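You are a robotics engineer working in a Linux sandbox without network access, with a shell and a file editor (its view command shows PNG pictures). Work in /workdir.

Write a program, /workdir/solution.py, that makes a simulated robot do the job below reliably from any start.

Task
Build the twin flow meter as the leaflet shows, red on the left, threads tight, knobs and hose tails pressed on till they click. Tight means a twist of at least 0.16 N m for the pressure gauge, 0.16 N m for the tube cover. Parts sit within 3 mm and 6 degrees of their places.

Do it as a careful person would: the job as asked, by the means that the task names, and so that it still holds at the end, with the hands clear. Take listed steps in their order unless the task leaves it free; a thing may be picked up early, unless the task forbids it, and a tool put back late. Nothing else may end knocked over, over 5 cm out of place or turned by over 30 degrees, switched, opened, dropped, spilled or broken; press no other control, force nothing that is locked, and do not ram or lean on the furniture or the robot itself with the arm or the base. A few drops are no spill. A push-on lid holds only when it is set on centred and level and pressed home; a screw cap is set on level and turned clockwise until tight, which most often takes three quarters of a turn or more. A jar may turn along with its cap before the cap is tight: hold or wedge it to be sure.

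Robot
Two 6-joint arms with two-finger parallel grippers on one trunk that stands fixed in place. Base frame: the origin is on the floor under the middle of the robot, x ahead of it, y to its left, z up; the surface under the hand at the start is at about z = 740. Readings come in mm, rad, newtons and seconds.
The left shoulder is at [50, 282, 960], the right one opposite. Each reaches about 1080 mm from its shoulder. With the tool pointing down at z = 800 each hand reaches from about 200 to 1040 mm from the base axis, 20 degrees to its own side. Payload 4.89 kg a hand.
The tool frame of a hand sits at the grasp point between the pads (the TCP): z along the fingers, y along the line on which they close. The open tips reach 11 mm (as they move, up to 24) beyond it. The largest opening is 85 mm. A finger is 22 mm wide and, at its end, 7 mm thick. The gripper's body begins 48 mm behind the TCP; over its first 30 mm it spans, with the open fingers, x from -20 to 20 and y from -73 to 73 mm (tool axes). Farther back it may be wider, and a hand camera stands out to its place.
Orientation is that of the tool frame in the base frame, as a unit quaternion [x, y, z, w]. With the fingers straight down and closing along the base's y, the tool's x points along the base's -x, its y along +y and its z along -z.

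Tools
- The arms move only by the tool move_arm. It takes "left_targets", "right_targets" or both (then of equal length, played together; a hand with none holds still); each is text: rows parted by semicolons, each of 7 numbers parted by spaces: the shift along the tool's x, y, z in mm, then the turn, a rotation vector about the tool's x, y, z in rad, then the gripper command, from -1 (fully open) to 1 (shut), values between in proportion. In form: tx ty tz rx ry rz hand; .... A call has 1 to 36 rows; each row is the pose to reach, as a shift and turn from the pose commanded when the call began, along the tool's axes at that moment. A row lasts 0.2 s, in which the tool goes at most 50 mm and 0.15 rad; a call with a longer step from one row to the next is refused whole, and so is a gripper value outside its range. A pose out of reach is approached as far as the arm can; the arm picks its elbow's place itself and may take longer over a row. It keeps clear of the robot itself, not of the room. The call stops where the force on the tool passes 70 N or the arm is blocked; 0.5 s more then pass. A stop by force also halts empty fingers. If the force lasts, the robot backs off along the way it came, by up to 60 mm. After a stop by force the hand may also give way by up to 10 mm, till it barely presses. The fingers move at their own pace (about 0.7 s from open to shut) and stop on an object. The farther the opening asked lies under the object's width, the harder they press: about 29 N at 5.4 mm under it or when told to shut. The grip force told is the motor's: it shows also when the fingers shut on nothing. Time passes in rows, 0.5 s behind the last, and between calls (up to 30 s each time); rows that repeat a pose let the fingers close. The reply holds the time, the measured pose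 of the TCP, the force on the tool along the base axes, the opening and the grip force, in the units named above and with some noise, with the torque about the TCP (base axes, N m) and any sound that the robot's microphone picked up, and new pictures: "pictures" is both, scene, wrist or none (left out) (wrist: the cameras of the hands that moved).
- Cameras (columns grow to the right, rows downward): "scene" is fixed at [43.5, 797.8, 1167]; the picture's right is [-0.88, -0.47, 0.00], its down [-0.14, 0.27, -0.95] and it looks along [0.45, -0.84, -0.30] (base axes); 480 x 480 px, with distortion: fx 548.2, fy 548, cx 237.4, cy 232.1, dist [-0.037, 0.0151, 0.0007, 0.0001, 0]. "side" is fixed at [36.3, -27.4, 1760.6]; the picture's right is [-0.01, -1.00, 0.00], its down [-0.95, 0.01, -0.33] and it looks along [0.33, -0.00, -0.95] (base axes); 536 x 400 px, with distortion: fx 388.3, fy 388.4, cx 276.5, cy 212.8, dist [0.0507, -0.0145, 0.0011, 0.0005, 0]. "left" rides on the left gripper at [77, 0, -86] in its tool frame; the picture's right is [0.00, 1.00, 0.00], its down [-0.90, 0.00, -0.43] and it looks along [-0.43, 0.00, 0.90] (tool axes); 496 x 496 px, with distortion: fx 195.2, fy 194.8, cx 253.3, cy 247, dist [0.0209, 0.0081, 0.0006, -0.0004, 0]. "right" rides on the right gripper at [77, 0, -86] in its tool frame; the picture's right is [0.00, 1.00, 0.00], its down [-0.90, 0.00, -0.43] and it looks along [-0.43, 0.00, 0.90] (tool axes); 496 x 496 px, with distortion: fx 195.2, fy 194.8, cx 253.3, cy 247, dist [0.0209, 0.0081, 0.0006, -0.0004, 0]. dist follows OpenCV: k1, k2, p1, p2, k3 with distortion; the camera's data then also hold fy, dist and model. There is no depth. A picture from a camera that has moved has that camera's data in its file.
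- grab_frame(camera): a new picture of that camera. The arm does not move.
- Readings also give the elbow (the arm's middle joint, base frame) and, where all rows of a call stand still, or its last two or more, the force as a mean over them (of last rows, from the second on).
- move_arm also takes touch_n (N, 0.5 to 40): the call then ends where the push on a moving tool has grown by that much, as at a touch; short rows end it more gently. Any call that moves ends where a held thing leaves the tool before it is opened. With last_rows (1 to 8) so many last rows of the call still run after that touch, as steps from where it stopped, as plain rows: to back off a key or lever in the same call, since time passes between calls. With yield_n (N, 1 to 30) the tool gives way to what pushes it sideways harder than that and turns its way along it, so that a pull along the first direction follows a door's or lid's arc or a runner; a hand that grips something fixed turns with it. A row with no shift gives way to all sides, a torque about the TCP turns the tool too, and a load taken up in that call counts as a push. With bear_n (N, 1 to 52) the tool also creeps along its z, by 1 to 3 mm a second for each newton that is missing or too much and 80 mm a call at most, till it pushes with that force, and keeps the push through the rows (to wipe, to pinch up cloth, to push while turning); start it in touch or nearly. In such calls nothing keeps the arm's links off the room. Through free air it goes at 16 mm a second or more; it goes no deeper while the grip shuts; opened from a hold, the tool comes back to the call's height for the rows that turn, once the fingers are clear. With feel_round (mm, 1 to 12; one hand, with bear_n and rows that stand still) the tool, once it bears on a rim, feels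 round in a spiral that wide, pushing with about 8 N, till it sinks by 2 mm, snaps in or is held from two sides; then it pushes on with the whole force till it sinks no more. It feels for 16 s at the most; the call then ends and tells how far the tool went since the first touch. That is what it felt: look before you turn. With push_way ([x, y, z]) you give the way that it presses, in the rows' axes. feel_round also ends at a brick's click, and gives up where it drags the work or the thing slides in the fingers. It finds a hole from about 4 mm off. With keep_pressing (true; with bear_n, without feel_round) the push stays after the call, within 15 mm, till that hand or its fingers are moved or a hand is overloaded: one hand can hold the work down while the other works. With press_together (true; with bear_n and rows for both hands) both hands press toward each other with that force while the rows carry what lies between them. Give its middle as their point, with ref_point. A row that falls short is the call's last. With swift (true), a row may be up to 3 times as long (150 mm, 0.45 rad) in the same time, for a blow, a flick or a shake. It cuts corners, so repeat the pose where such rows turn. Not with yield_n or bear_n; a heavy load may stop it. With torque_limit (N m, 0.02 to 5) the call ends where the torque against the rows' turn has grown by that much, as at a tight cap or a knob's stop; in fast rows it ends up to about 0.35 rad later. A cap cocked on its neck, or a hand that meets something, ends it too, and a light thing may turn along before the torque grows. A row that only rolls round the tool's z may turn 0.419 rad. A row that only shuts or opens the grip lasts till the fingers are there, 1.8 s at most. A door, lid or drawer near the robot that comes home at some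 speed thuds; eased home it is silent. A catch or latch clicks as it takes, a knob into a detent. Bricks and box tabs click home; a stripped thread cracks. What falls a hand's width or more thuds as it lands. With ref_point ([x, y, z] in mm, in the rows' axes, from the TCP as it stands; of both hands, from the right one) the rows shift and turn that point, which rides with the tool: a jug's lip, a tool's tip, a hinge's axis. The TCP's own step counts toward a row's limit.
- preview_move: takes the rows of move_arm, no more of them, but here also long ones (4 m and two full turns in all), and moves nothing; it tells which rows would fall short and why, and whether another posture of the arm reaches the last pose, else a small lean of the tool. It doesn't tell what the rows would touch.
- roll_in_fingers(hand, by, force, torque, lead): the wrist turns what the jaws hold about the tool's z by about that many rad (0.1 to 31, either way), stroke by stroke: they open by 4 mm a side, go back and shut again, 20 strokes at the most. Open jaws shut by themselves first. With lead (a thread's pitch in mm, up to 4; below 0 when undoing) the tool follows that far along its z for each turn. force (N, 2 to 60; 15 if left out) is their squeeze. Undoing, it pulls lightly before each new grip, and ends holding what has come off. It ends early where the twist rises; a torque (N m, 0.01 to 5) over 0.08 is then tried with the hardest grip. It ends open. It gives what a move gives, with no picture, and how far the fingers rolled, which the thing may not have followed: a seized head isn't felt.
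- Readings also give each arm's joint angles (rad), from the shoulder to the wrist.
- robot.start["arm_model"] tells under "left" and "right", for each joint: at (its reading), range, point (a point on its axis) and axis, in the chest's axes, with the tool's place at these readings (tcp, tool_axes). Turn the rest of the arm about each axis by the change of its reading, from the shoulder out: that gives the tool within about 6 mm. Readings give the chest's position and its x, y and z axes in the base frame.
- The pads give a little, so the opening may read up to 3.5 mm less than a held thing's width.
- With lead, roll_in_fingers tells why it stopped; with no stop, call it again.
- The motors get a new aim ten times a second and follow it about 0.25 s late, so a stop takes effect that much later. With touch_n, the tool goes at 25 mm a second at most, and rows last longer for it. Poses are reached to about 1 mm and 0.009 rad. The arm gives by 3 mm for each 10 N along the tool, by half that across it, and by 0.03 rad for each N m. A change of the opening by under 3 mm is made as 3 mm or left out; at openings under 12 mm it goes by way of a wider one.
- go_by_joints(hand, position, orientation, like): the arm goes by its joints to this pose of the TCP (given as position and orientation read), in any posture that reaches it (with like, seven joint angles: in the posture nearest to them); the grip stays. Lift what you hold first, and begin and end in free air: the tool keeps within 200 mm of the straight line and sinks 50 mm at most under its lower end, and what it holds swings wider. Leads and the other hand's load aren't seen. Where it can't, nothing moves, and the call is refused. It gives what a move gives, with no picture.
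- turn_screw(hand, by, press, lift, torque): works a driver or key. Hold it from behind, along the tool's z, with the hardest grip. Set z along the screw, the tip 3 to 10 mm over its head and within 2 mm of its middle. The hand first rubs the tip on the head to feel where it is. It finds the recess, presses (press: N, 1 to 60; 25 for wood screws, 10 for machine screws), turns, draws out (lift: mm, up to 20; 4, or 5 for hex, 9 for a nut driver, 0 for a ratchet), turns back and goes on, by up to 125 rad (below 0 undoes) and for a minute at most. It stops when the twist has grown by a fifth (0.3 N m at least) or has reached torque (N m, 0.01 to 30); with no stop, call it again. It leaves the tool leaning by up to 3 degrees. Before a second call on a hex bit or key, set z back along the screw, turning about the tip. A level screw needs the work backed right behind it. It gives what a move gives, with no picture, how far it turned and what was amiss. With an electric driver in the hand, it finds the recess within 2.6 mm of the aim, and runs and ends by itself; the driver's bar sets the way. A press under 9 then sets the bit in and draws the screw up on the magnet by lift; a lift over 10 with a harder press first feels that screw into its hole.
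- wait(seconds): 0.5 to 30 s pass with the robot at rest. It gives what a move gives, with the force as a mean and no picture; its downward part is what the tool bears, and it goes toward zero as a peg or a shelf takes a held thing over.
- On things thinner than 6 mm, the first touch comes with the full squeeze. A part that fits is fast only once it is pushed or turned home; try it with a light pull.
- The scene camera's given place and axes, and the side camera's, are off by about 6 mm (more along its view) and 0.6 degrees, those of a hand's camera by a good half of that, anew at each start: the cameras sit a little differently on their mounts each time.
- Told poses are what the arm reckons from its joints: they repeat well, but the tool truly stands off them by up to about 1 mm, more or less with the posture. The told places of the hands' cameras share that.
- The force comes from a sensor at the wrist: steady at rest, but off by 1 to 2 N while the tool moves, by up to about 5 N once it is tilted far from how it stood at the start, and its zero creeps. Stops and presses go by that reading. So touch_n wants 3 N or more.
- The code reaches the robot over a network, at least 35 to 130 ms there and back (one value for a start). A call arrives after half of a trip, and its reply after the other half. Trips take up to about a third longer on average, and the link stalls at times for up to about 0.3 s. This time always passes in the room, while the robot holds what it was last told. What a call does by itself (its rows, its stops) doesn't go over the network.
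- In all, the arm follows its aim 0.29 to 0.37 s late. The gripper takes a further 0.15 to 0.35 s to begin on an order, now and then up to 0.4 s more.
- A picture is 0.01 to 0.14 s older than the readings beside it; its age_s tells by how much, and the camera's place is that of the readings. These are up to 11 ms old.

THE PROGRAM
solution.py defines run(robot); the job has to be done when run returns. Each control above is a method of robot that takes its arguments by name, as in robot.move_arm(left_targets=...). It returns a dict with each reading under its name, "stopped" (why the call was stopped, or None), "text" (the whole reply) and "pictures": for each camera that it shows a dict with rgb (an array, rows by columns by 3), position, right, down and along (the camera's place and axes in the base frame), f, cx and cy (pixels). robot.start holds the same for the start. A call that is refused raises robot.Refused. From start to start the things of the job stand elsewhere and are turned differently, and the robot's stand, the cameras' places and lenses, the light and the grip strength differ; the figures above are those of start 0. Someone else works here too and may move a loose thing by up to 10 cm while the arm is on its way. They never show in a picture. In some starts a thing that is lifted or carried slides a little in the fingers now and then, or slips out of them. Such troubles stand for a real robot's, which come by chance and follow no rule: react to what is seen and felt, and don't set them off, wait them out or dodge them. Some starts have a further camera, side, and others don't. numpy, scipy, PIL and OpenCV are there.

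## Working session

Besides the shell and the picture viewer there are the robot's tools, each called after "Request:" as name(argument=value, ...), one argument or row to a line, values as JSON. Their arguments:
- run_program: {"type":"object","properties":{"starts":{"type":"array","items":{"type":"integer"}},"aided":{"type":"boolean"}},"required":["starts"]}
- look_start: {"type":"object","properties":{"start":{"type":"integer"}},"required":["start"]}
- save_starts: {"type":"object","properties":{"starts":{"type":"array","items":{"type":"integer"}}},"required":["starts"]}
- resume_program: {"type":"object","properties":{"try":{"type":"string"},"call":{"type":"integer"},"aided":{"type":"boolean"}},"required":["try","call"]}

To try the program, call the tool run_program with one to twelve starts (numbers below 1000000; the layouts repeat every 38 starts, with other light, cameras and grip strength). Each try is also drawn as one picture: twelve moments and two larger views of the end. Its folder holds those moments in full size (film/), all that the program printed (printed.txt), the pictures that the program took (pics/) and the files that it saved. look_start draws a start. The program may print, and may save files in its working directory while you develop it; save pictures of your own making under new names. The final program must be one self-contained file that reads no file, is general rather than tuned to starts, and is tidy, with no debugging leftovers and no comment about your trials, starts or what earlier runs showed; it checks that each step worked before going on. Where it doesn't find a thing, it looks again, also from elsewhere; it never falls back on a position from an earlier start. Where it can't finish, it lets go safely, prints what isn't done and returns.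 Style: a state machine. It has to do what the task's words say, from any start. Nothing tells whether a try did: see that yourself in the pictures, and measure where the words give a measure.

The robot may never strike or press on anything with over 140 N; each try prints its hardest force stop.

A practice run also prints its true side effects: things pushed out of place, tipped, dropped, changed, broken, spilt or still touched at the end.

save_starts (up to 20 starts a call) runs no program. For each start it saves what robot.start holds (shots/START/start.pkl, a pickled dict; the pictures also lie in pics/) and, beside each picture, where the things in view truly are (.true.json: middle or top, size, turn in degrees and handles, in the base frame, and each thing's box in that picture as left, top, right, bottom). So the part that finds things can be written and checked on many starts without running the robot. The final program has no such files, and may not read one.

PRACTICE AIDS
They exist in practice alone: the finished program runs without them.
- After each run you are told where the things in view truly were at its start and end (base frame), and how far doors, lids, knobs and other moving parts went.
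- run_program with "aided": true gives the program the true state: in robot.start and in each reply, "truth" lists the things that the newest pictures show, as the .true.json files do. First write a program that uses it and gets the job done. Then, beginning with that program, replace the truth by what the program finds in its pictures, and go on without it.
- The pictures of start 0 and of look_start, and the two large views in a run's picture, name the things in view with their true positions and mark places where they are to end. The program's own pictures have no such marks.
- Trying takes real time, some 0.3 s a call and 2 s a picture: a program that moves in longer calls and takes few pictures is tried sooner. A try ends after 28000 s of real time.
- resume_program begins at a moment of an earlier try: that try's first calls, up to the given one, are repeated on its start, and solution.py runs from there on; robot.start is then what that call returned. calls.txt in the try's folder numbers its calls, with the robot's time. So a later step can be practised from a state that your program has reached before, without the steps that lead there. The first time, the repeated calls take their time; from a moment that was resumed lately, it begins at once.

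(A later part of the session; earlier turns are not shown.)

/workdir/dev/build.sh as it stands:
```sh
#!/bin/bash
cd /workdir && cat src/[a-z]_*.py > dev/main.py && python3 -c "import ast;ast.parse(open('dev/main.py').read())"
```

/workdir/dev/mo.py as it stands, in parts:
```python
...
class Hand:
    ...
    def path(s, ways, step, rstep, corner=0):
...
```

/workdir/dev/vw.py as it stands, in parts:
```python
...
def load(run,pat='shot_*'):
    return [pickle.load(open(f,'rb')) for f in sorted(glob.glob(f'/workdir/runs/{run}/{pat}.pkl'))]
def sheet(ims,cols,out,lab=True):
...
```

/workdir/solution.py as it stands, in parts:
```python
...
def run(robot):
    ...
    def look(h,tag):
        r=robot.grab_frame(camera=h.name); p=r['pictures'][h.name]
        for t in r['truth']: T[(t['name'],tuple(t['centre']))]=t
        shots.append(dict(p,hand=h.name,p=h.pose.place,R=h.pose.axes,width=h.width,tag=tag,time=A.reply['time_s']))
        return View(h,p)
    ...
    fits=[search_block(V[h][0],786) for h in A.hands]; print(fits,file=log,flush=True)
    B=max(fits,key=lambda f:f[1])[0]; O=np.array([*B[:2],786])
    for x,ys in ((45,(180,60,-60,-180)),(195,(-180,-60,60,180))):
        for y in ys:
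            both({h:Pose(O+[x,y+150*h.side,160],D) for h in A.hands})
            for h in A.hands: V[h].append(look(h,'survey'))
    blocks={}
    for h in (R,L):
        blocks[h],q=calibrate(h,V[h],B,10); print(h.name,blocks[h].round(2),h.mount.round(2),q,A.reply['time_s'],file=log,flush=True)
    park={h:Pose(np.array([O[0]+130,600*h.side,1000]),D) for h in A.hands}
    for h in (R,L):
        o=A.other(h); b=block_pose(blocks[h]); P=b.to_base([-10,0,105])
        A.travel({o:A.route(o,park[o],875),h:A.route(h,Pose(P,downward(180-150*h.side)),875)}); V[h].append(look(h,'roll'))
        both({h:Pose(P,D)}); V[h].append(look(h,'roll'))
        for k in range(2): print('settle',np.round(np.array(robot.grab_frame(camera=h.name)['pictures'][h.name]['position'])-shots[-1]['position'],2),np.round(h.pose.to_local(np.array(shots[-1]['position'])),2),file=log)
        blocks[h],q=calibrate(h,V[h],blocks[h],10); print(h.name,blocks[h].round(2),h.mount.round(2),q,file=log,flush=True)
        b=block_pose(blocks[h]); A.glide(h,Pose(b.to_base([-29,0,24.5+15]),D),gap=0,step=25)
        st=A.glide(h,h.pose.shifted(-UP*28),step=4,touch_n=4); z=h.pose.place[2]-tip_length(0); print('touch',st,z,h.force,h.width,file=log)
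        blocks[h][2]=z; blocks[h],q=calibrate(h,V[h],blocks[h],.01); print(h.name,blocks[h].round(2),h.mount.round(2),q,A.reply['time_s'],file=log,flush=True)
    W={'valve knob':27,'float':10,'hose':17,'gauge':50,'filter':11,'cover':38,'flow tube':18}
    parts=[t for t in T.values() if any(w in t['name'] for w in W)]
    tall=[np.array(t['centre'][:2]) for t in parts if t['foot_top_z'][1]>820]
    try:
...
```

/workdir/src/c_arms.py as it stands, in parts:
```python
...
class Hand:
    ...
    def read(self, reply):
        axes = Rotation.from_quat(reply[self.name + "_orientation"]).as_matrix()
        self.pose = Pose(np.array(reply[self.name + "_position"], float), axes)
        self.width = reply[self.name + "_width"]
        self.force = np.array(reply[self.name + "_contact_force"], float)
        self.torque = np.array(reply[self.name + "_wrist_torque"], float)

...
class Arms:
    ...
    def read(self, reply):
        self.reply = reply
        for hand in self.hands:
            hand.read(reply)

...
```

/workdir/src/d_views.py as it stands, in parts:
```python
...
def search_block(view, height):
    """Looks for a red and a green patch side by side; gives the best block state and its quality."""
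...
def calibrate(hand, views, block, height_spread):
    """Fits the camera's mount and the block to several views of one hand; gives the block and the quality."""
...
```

```bash
cd /workdir && cat dev/vw.py dev/geo.py dev/layouts.py && ls runs runs/010_start5 && cat runs/010_start31/log.txt && python3 dev/layouts.py | head -120
```

```text
import pickle,glob,cv2,numpy as np,sys
def load(run,pat='shot_*'):
    return [pickle.load(open(f,'rb')) for f in sorted(glob.glob(f'/workdir/runs/{run}/{pat}.pkl'))]
def sheet(ims,cols,out,lab=True):
    ims=[np.ascontiguousarray(i) for i in ims]
    H=max(i.shape[0] for i in ims); W=max(i.shape[1] for i in ims)
    ims=[cv2.copyMakeBorder(i,0,H-i.shape[0],0,W-i.shape[1],cv2.BORDER_CONSTANT) for i in ims]
    if lab:
        for k,i in enumerate(ims): cv2.putText(i,str(k if lab is True else lab[k]),(3,14),0,0.5,(255,0,255),1)
    while len(ims)%cols: ims.append(ims[0]*0)
    cv2.imwrite(out,np.vstack([np.hstack(ims[i:i+cols]) for i in range(0,len(ims),cols)])[:,:,::-1])
import numpy as np,cv2
from scipy.spatial.transform import Rotation as Rot
from scipy import ndimage as ndi
class Cam:
    def __init__(s,d,corr=np.zeros(6)):
        s.d=d; s.rgb=d['rgb']; s.img=d['rgb'].astype(np.float32)
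        s.K=(d['f'],d['fy'],d['cx'],d['cy']); s.dist=np.array(d['dist'])
        A=np.column_stack([d['right'],d['down'],d['along']]); u,_,v=np.linalg.svd(A); s.A0=u@v; s.c0=np.array(d['position'],float)
        s.set(corr)
    def set(s,corr):
        s.c=s.c0+s.A0@corr[:3]; s.A=s.A0@Rot.from_rotvec(corr[3:]*0.01).as_matrix()
    def proj(s,P):
        q=(np.asarray(P,float)-s.c)@s.A; z=np.maximum(q[...,2],1e-3); x=q[...,0]/z; y=q[...,1]/z
        r2=np.minimum(x*x+y*y,6); k1,k2,p1,p2,k3=s.dist; g=1+r2*(k1+k2*r2)
        return np.stack([s.K[0]*(x*g+2*p1*x*y+p2*(r2+2*x*x))+s.K[2],s.K[1]*(y*g+p1*(r2+2*y*y)+2*p2*x*y)+s.K[3]],-1)
    def ray(s,uv):
        K=np.array([[s.K[0],0,s.K[2]],[0,s.K[1],s.K[3]],[0,0,1]])
        n=cv2.undistortPointsIter(np.asarray(uv,float).reshape(-1,1,2),K,s.dist,None,None,(3,30,1e-9)).reshape(-1,2)
        r=np.c_[n,np.ones(len(n))]@s.A.T
        return r/np.linalg.norm(r,axis=1)[:,None]
    def warp(s,P,interp=cv2.INTER_CUBIC):
        uv=s.proj(P).astype(np.float32); return cv2.remap(s.rgb,uv[...,0],uv[...,1],interp)
    def plane(s,o,ex,ey,w,h,res):
        a=(np.arange(int(w/res))+.5)*res-w/2; b=(np.arange(int(h/res))+.5)*res-h/2
        return s.warp(np.asarray(o,float)+a[None,:,None]*np.asarray(ex,float)+b[:,None,None]*np.asarray(ey,float))
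    def top(s,o,w,h,res): return s.plane(o,[0,-1,0],[-1,0,0],w,h,res)
def grid(im,res,step=10):
    im=im.copy(); H,W=im.shape[:2]
    for k in range(-60,61):
        x=int(round(W/2+k*step/res-.5)); y=int(round(H/2+k*step/res-.5)); c=(0,255,255) if k else (255,0,255)
        if 0<=x<W: im[::4,x]=c
        if 0<=y<H: im[y,::4]=c
    return im

def edges(cam,P,T,reach,n=None):
    "for points P with tangents T: image normal, measured edge point, strength"
    uv=cam.proj(P); t=cam.proj(P+0.1*T)-uv; t/=np.linalg.norm(t,axis=1)[:,None]+1e-9
    nrm=np.c_[-t[:,1],t[:,0]]
    s=np.arange(-reach-1,reach+1.01,0.5)
    acc=0
    for o in (-1,0,1):
        q=(uv[:,None]+s[None,:,None]*nrm[:,None]+o*t[:,None]).astype(np.float32)
        acc=acc+cv2.remap(cam.img,q[...,0],q[...,1],cv2.INTER_CUBIC)/3
    g=np.linalg.norm(acc[:,2:]-acc[:,:-2],axis=2); s=s[1:-1]
    k=np.argmax(g[:,1:-1],1)+1; i=np.arange(len(k))
    a,b,c=g[i,k-1],g[i,k],g[i,k+1]
    off=s[k]+0.5*np.clip(0.5*(a-c)/np.minimum(a-2*b+c,-1e-6),-1,1)
    H,W=cam.rgb.shape[:2]
    ok=(b>=a)&(b>=c)&(b>8)&(uv[:,0]>6)&(uv[:,0]<W-6)&(uv[:,1]>6)&(uv[:,1]<270)&((P-cam.c)@cam.A[:,2]>20)
    return nrm,uv+off[:,None]*nrm,ok
import json,glob,numpy as np
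NAMES={'red valve knob':'Kr','green valve knob':'Kg','hose tail':'T','sintered filter':'F','pressure gauge':'G','flow tube':'U','red float':'Fr','green float':'Fg','tube cover':'C'}
def layout(s):
    T={}
    for f in glob.glob(f'/workdir/shots/{s}/pics/*.true.json'):
        for t in json.load(open(f))['things']: T[(t['name'],tuple(t['centre']))]=t
    T=list(T.values())
    u=[t['centre'] for t in T if t['name']=='flow tube'][0]
    O=np.array([u[0]-128,u[1]-110 if (u[1]-110)%50==0 else u[1]+110,786.])
    return O,T
if __name__=='__main__':
  for s in range(38):
    O,T=layout(s); out=[]
    for n,k in NAMES.items():
        for t in T:
            if t['name']==n and k!='U':
                c=np.array(t['centre'])-O
                out.append('%s(%d,%d,%d%s)'%(k,c[0],c[1],t['centre'][2]-740,'' if t['tilt']==0 else ' t%d y%d'%(t['tilt'],t['yaw'])))
    print(s,O[:2].astype(int).tolist(),' '.join(out))
runs:
003_start0
004_start0
005_start7
006_start1
006_start10
006_start2
006_start5
006_start6
006_start8
007_start7
008_start45
008_start7
008_start83
009_start121
009_start45
009_start7
010_start31
010_start32
010_start5
010_start6

runs/010_start5:
calls.txt
data.pkl
film
film.png
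log.txt
pics
printed.txt
solution.py
[(array([ 4.26645457e+02, -5.19821061e+01,  7.79340833e+02,  6.38625510e-01]), np.float64(0.9629351012871105)), (array([ 4.16261607e+02, -5.38031612e+01,  7.85084178e+02, -1.10894358e-01]), np.float64(0.9177661550709301))]
right [425.42 -52.6  782.35   0.9 ] [ 0.02 -0.18  1.3  -0.58  0.15 -0.1 ] 0.47684420989938237 13.6
left [ 4.2717e+02 -5.2620e+01  7.7913e+02  6.0000e-02] [-0.07 -0.08 -0.07 -0.5  -0.23  0.63] 0.888760226316731 13.6
settle [ 0.  -0.1  0. ] [ 7.553e+01  2.000e-02 -8.715e+01]
settle [ 0.  -0.1  0. ] [ 7.553e+01  2.000e-02 -8.715e+01]
right [ 4.2055e+02 -4.9890e+01  7.8202e+02  1.7000e-01] [ 2.97  2.13  4.   -0.28  0.25 -0.18] 0.8366025603982489
touch True 785.2782602501462 [ 0.1 -0.2  1.1] 0.0
right [ 4.2054e+02 -4.9890e+01  7.8528e+02  1.7000e-01] [ 3.03  3.66  1.12 -0.22  0.23 -0.19] 0.836875388901555 22.5
settle [0.  0.  0.1] [ 76.37  -0.54 -84.95]
settle [0.  0.  0.1] [ 76.37  -0.54 -84.95]
left [ 4.2381e+02 -5.1790e+01  7.8040e+02 -3.0000e-02] [ 0.79 -2.54 -2.8  -0.52 -0.23  0.66] 0.8436384908685481
touch True 785.4782602501463 [ 0.2 -0.2  1.5] 0.0
left [ 4.1988e+02 -5.0720e+01  7.8548e+02 -6.0000e-02] [ 1.86 -4.03 -9.13 -0.57 -0.23  0.66] 0.8874491598125772 32.5
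0 [320, -50] Kr(-3,-159,19) Kg(-82,58,19) T(34,146,18 t90 y136) T(117,-46,18 t90 y-70) F(-22,216,9) G(131,54,31) Fg(-58,170,19) C(120,175,61) C(-85,-18,28 t90 y26)
1 [370, 100] Kr(-94,-82,15 t34 y178) Kg(-97,108,14 t27 y-138) T(6,156,18 t90 y51) T(28,-148,18 t90 y112) F(-91,48,9) G(128,-53,31) Fr(-75,-45,19) Fg(87,305,19) C(120,175,61) C(120,-175,61)
2 [320, 50] Kr(-24,-166,19) Kg(-9,137,19) T(58,218,14 t92 y151) T(38,-160,18 t90 y-23) F(53,171,19) G(117,-34,31) Fr(-96,-113,9) Fg(-88,216,9) C(120,175,61) C(120,-175,61)
3 [370, 0] Kr(-18,-187,19) Kg(-68,162,19) T(149,181,18 t90 y87) T(21,-135,18 t90 y169) F(-13,161,19) G(125,-50,31) Fr(-83,-188,19) Fg(-9,224,9) C(63,189,28 t90 y134) C(77,-174,29 t91 y-125)
4 [370, 0] Kr(-99,-196,9) Kg(-95,72,14 t32 y-74) T(82,163,18 t90 y109) T(29,-159,18 t90 y62) F(-11,172,19) G(122,-24,31) Fr(-25,-133,19) Fg(82,214,9) C(-64,193,28 t90 y-104) C(120,-175,61)
5 [370, 0] Kr(-108,-124,13 t90 y-88) Kg(-40,254,19) T(65,225,17 t100 y-90) T(37,-152,18 t90 y-52) F(90,169,19) G(113,-29,31) Fr(-97,-218,9) Fg(-73,142,19) C(-4,147,29 t91 y161) C(120,-175,61)
6 [320, -100] Kr(-96,-89,14 t35 y82) Kg(-6,149,19) T(82,163,18 t90 y100) T(114,-219,14 t92 y-16) F(68,-162,19) G(107,16,28 t44 y15) Fr(-99,24,9) Fg(12,218,9) C(-52,264,29 t91 y44) C(-16,-175,29 t91 y-43)
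7 [320, 0] Kr(-101,-139,9) Kg(-67,235,19) T(60,143,35) T(33,-153,18 t90 y159) F(24,146,19) G(125,0,35) Fr(-73,11,19) Fg(148,-47,19) C(120,175,61) C(120,-175,61)
8 [420, 0] Kr(-81,-118,19) Kg(-108,245,13 t86 y71) T(45,126,18 t90 y7) T(49,-171,18 t90 y8) F(-84,-216,5 t90 y-2) G(120,-36,31) Fr(97,51,19) Fg(85,319,19) C(68,198,29 t91 y-66) C(138,-203,29 t91 y47)
9 [470, 50] Kr(20,-140,19) Kg(6,143,19) T(56,201,18 t90 y53) T(60,-143,35) F(-30,-216,5 t90 y3) G(124,-37,31) Fr(-37,-157,19) Fg(-99,2,9) C(-58,182,28 t90 y-111) C(120,-175,61)
10 [370, 50] Kr(-47,-142,19) Kg(-83,237,19) T(52,217,14 t92 y-170) T(60,-143,35) F(-92,-44,9) G(125,0,35) Fr(140,-217,5 t90 y-2) Fg(-105,-5,5 t90 y92) C(-21,154,29 t91 y-38) C(15,-192,29 t91 y0)
11 [320, -50] Kr(-29,-154,19) Kg(-99,197,9) T(10,165,18 t90 y-40) T(32,-160,18 t90 y-81) F(-46,140,19) G(107,-22,28 t45 y-61) Fr(-69,-12,19) Fg(92,63,19) C(120,175,61) C(120,-175,61)
12 [420, 100] Kr(-26,-182,19) Kg(-85,219,14 t29 y-116) T(91,158,18 t90 y-13) T(40,-196,18 t90 y-35) F(-75,30,19) G(133,-57,31) Fr(-108,-215,9) Fg(-75,73,19) C(-48,152,29 t91 y-20) C(120,-175,61)
13 [420, 0] Kr(-47,-162,19) Kg(-49,185,19) T(27,193,18 t90 y-69) T(112,-52,18 t90 y-72) F(53,-163,19) G(125,0,35) Fr(9,-146,19) Fg(57,275,19) C(120,175,61) C(144,-259,28 t90 y6)
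14 [320, 0] Kr(-96,-83,14 t28 y-146) Kg(-97,144,14 t32 y144) T(60,170,18 t90 y28) T(93,-97,18 t90 y-63) F(89,217,5 t90 y174) G(125,0,35) Fr(72,-155,19) Fg(147,215,9) C(120,175,61) C(-56,-162,29 t91 y163)
15 [420, 50] Kr(-92,-220,14 t29 y-105) Kg(-85,157,19) T(-9,140,18 t90 y30) T(41,-168,18 t90 y1) F(-105,18,9) G(115,49,31) Fr(-21,-212,9) Fg(49,191,19) C(-59,245,28 t92 y151) C(120,-175,61)
16 [320, 0] Kr(-82,-80,19) Kg(-84,235,19) T(-39,158,18 t90 y-105) T(105,-73,18 t90 y127) F(121,-144,19) G(125,0,35) Fr(-106,-142,9) Fg(17,317,19) C(120,175,61) C(-7,-160,29 t91 y34)
17 [470, -50] Kr(-79,-65,19) Kg(-105,107,13 t86 y81) T(60,143,35) T(93,-108,18 t90 y56) F(-32,-153,19) G(118,-41,31) Fr(41,-166,19) Fg(145,231,19) C(60,216,29 t91 y-89) C(120,-175,61)
18 [370, 0] Kr(-55,-193,19) Kg(-94,131,15 t33 y165) T(85,163,18 t90 y-85) T(32,-160,18 t90 y-110) F(78,-148,19) G(125,0,35) Fr(-21,124,19) Fg(-89,222,9) C(-10,165,29 t91 y-159) C(120,-175,61)
19 [470, -50] Kr(-74,-183,19) Kg(-98,72,14 t28 y-58) T(-39,159,18 t90 y-18) T(33,-147,18 t90 y-110) F(-19,-130,19) G(117,52,31) Fr(-99,8,5 t90 y89) Fg(-100,208,5 t90 y83) C(120,175,61) C(95,-203,29 t91 y-68)
20 [370, 50] Kr(-30,-148,19) Kg(-51,149,19) T(126,151,18 t90 y152) T(41,-218,14 t92 y-14) F(-91,30,9) G(117,-55,31) Fr(45,-135,19) Fg(-92,202,9) C(7,218,24 t91 y98) C(120,-175,61)
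21 [370, -100] Kr(-33,-164,19) Kg(-48,220,15 t34 y-126) T(22,164,18 t90 y117) T(105,-38,18 t90 y8) F(-96,-105,9) G(-51,156,31) Fr(42,-144,19) Fg(-74,67,19) C(120,175,61) C(120,-175,61)
22 [320, -50] Kr(-98,-229,14 t25 y-1) Kg(-66,158,19) T(84,70,18 t90 y-94) T(32,-169,18 t90 y-149) F(133,-60,19) G(13,193,31) Fr(-75,-110,19) Fg(-96,211,9) C(120,175,61) C(-20,-191,28 t91 y121)
23 [320, 0] Kr(-80,-158,19) Kg(-72,220,14 t33 y-64) T(60,143,35) T(26,-147,18 t90 y-128) F(-24,-133,19) G(115,-24,31) Fr(-99,10,5 t90 y89) Fg(-98,-88,9) C(120,175,61) C(120,-175,61)
24 [320, -50] Kr(-95,-149,14 t33 y152) Kg(-96,164,14 t29 y-80) T(100,160,18 t90 y-35) T(2,-165,18 t90 y0) F(-99,-9,9) G(125,0,35) Fr(90,-65,19) Fg(-6,141,19) C(-71,245,29 t91 y-79) C(120,-175,61)
25 [370, 0] Kr(13,-160,19) Kg(-2,199,19) T(60,143,35) T(96,-61,18 t90 y-57) F(-102,-146,9) G(125,0,35) Fr(-72,-214,5 t90 y-174) Fg(15,130,19) C(120,175,61) C(88,-190,28 t91 y174)
26 [320, -50] Kr(67,-201,19) Kg(-97,188,14 t26 y52) T(-29,184,18 t90 y6) T(29,-145,18 t90 y174) F(35,157,19) G(125,0,35) Fr(-78,-80,19) Fg(119,53,19) C(120,175,61) C(120,-175,61)
27 [320, -50] Kr(-94,-116,15 t35 y-146) Kg(-61,174,19) T(123,67,18 t90 y154) T(103,-160,19 t90 y145) F(-91,-14,9) G(125,0,35) Fr(-92,-169,9) Fg(-9,219,5 t90 y-178) C(-82,237,28 t90 y67) C(-27,-195,29 t91 y13)
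28 [370, 50] Kr(-36,-155,19) Kg(-94,181,15 t35 y76) T(62,257,18 t90 y17) T(111,-62,18 t90 y26) F(104,-142,19) G(125,0,35) Fr(-88,-219,9) Fg(121,65,19) C(120,175,61) C(41,-188,29 t91 y102)
29 [320, -50] Kr(32,-148,19) Kg(-79,220,14 t30 y-54) T(13,146,18 t90 y-85) T(105,-140,18 t90 y-28) F(-27,224,9) G(121,-25,31) Fr(-99,21,9) Fg(78,218,5 t90 y3) C(120,175,61) C(-86,-89,28 t80 y119)
30 [370, -100] Kr(-83,-109,19) Kg(-46,166,19) T(115,68,18 t90 y-2) T(59,-201,18 t90 y-121) F(131,-61,19) G(125,0,35) Fr(-30,-148,19) C(52,192,28 t90 y-58) C(120,-175,61)
31 [420, -50] Kr(-24,-150,19) Kg(-22,193,19) T(46,220,9 t90 y79) T(67,-176,18 t90 y64) F(127,31,19) G(-90,83,21 t24 y12) Fr(139,-248,19) Fg(109,146,19) C(116,212,28 t91 y66) C(120,-175,61)
32 [420, 50] Kr(-97,-49,14 t27 y58) Kg(-5,170,19) T(40,247,18 t90 y116) T(21,-147,18 t90 y4) F(-97,-175,5 t90 y94) G(125,29,31) Fr(33,-192,19) Fg(-98,110,5 t90 y89) C(-85,218,23 t89 y-90) C(130,-214,29 t91 y-127)
33 [420, -50] Kr(-10,-189,19) Kg(-49,142,19) T(60,143,35) T(22,-141,18 t90 y168) F(-9,139,19) G(126,29,31) Fr(-107,-73,9) Fg(129,149,19) C(64,225,29 t91 y-65) C(94,-197,29 t91 y-52)
34 [370, 0] Kr(-96,-219,9) Kg(-39,159,19) T(118,32,18 t90 y38) T(19,-151,18 t90 y1) F(12,309,19) G(49,175,31) Fr(93,-135,19) Fg(-92,-16,9) C(120,175,61) C(142,-265,29 t91 y56)
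35 [320, -50] Kr(-66,-143,19) Kg(-78,162,19) T(28,150,18 t90 y-83) T(135,-224,14 t92 y-15) F(44,265,19) G(125,0,35) Fr(99,-52,19) Fg(-73,4,19) C(34,200,29 t91 y-177) C(67,-187,28 t90 y51)
36 [370, 100] Kr(-98,-108,9) Kg(-63,194,19) T(40,214,9 t90 y-79) T(47,-162,18 t90 y-26) F(-41,143,19) G(110,25,31) Fr(-71,-23,19) Fg(13,293,19) C(100,200,28 t90 y-65) C(-55,-188,28 t90 y110)
37 [470, 50] Kr(-81,-176,19) Kg(-83,120,19) T(35,148,18 t90 y101) T(143,-164,18 t90 y-70) F(-19,-180,19) G(-55,215,25 t35 y53) Fr(-42,-135,19) Fg(18,310,19) C(56,215,29 t91 y-42) C(134,-37,29 t91 y-136)
```

View /workdir/start0/pics/000_side.png

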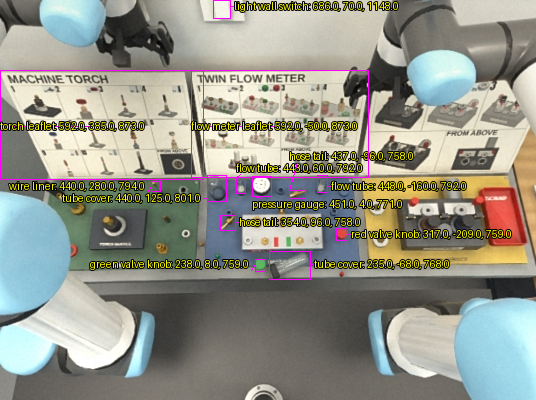

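```bash
cd /workdir && cat > /tmp/s.py <<'E'
import pickle,sys
sys.path.insert(0,'dev')
from vw import *
d=pickle.load(open('runs/010_start32/data.pkl','rb'))
print([ (s['hand'][0],s['tag']) for s in d['shots']])
S=[s for s in d['shots'] if s['tag'] in('survey','over')]
sheet([s['rgb'] for s in S][:12],4,'/tmp/a.png',[s['hand'][0]+s['tag'] for s in S])
print(d['parts'][0])
E
python3 /tmp/s.py
```

```text
[('l', 'over'), ('r', 'over'), ('l', 'survey'), ('r', 'survey'), ('l', 'survey'), ('r', 'survey'), ('l', 'survey'), ('r', 'survey'), ('l', 'survey'), ('r', 'survey'), ('l', 'survey'), ('r', 'survey'), ('l', 'survey'), ('r', 'survey'), ('l', 'survey'), ('r', 'survey'), ('l', 'survey'), ('r', 'survey'), ('r', 'roll'), ('r', 'roll'), ('l', 'roll'), ('l', 'roll'), ('l', 'above5'), ('l', 'near5'), ('l', 'above1'), ('l', 'near1'), ('l', 'above4'), ('l', 'near4'), ('l', 'above10'), ('l', 'near10'), ('l', 'above6'), ('l', 'near6'), ('l', 'above8'), ('l', 'near8'), ('r', 'above7'), ('r', 'near7'), ('r', 'above3'), ('r', 'near3'), ('r', 'above11'), ('r', 'near11'), ('r', 'above0'), ('r', 'near0'), ('r', 'above2'), ('r', 'near2'), ('r', 'above9'), ('r', 'near9')]
{'name': 'sintered filter', 'centre': [323.0, -125.0, 745.0], 'size': [11.0, 11.0, 18.0], 'yaw': 94.0, 'tilt': 90, 'foot_top_z': [738.0, 753.0]}
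```

View /tmp/a.png

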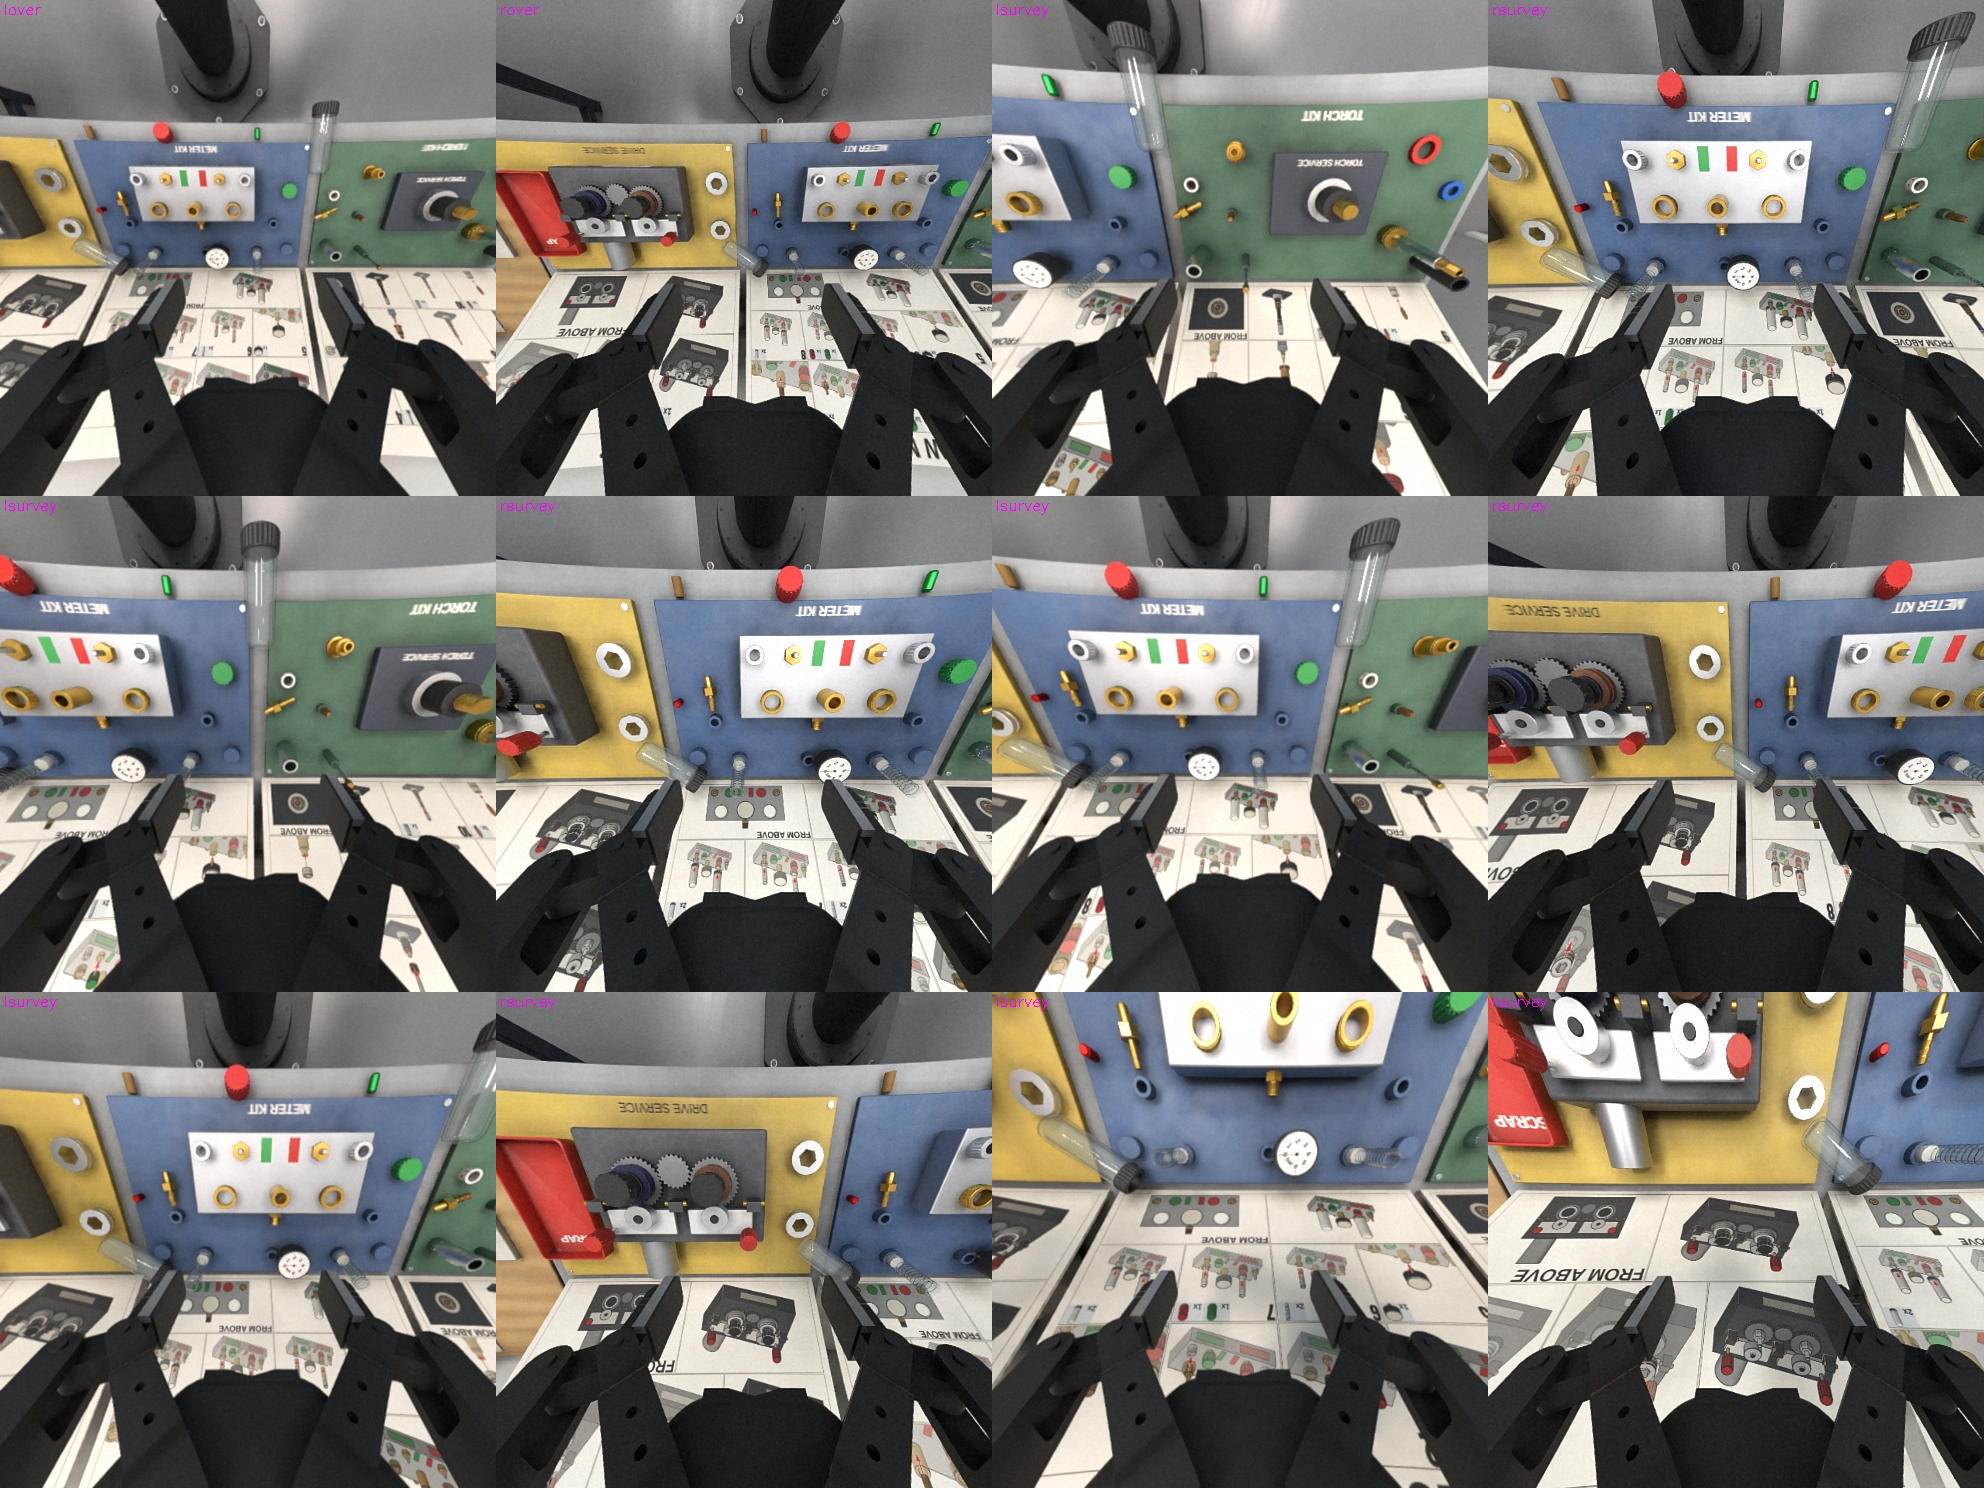

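```bash
cd /workdir && df -h . /tmp | cat; du -sh runs; python3 - <<'E'
import re
s=open('solution.py').read()
s=s.replace("""        blocks[h],q=calibrate(h,V[h],B,10);""","""        own=max((search_block(v,786) for v in V[h][:5]),key=lambda f:f[1]); print('own',own,file=log)
        blocks[h],q=calibrate(h,V[h],own[0],10);""")
s=s.replace("""        for k in range(2): print('settle'""","""        for k in range(0): print('settle'""")
s=s.replace("for t in r['truth']: T[(t['name'],tuple(t['centre']))]=t","for t in r['truth']: T.setdefault((t['name'],tuple(t['centre'])),dict(t,first=len(shots)))['last']=len(shots)")
s=s.replace("shots.append(dict(p,hand","shots.append(dict(p,rgb=cv2.imencode('.png',p['rgb'][:400])[1],hand")
open('solution.py','w').write(s)
E
cp solution.py dev/collect.py; bash dev/build.sh; python3 -c "import solution"
```

```text
Filesystem      Size  Used Avail Use% Mounted on
/dev/vda        252G  2.1G   80G   3% /
/dev/vda        252G  2.1G   80G   3% /
557M	runs
```

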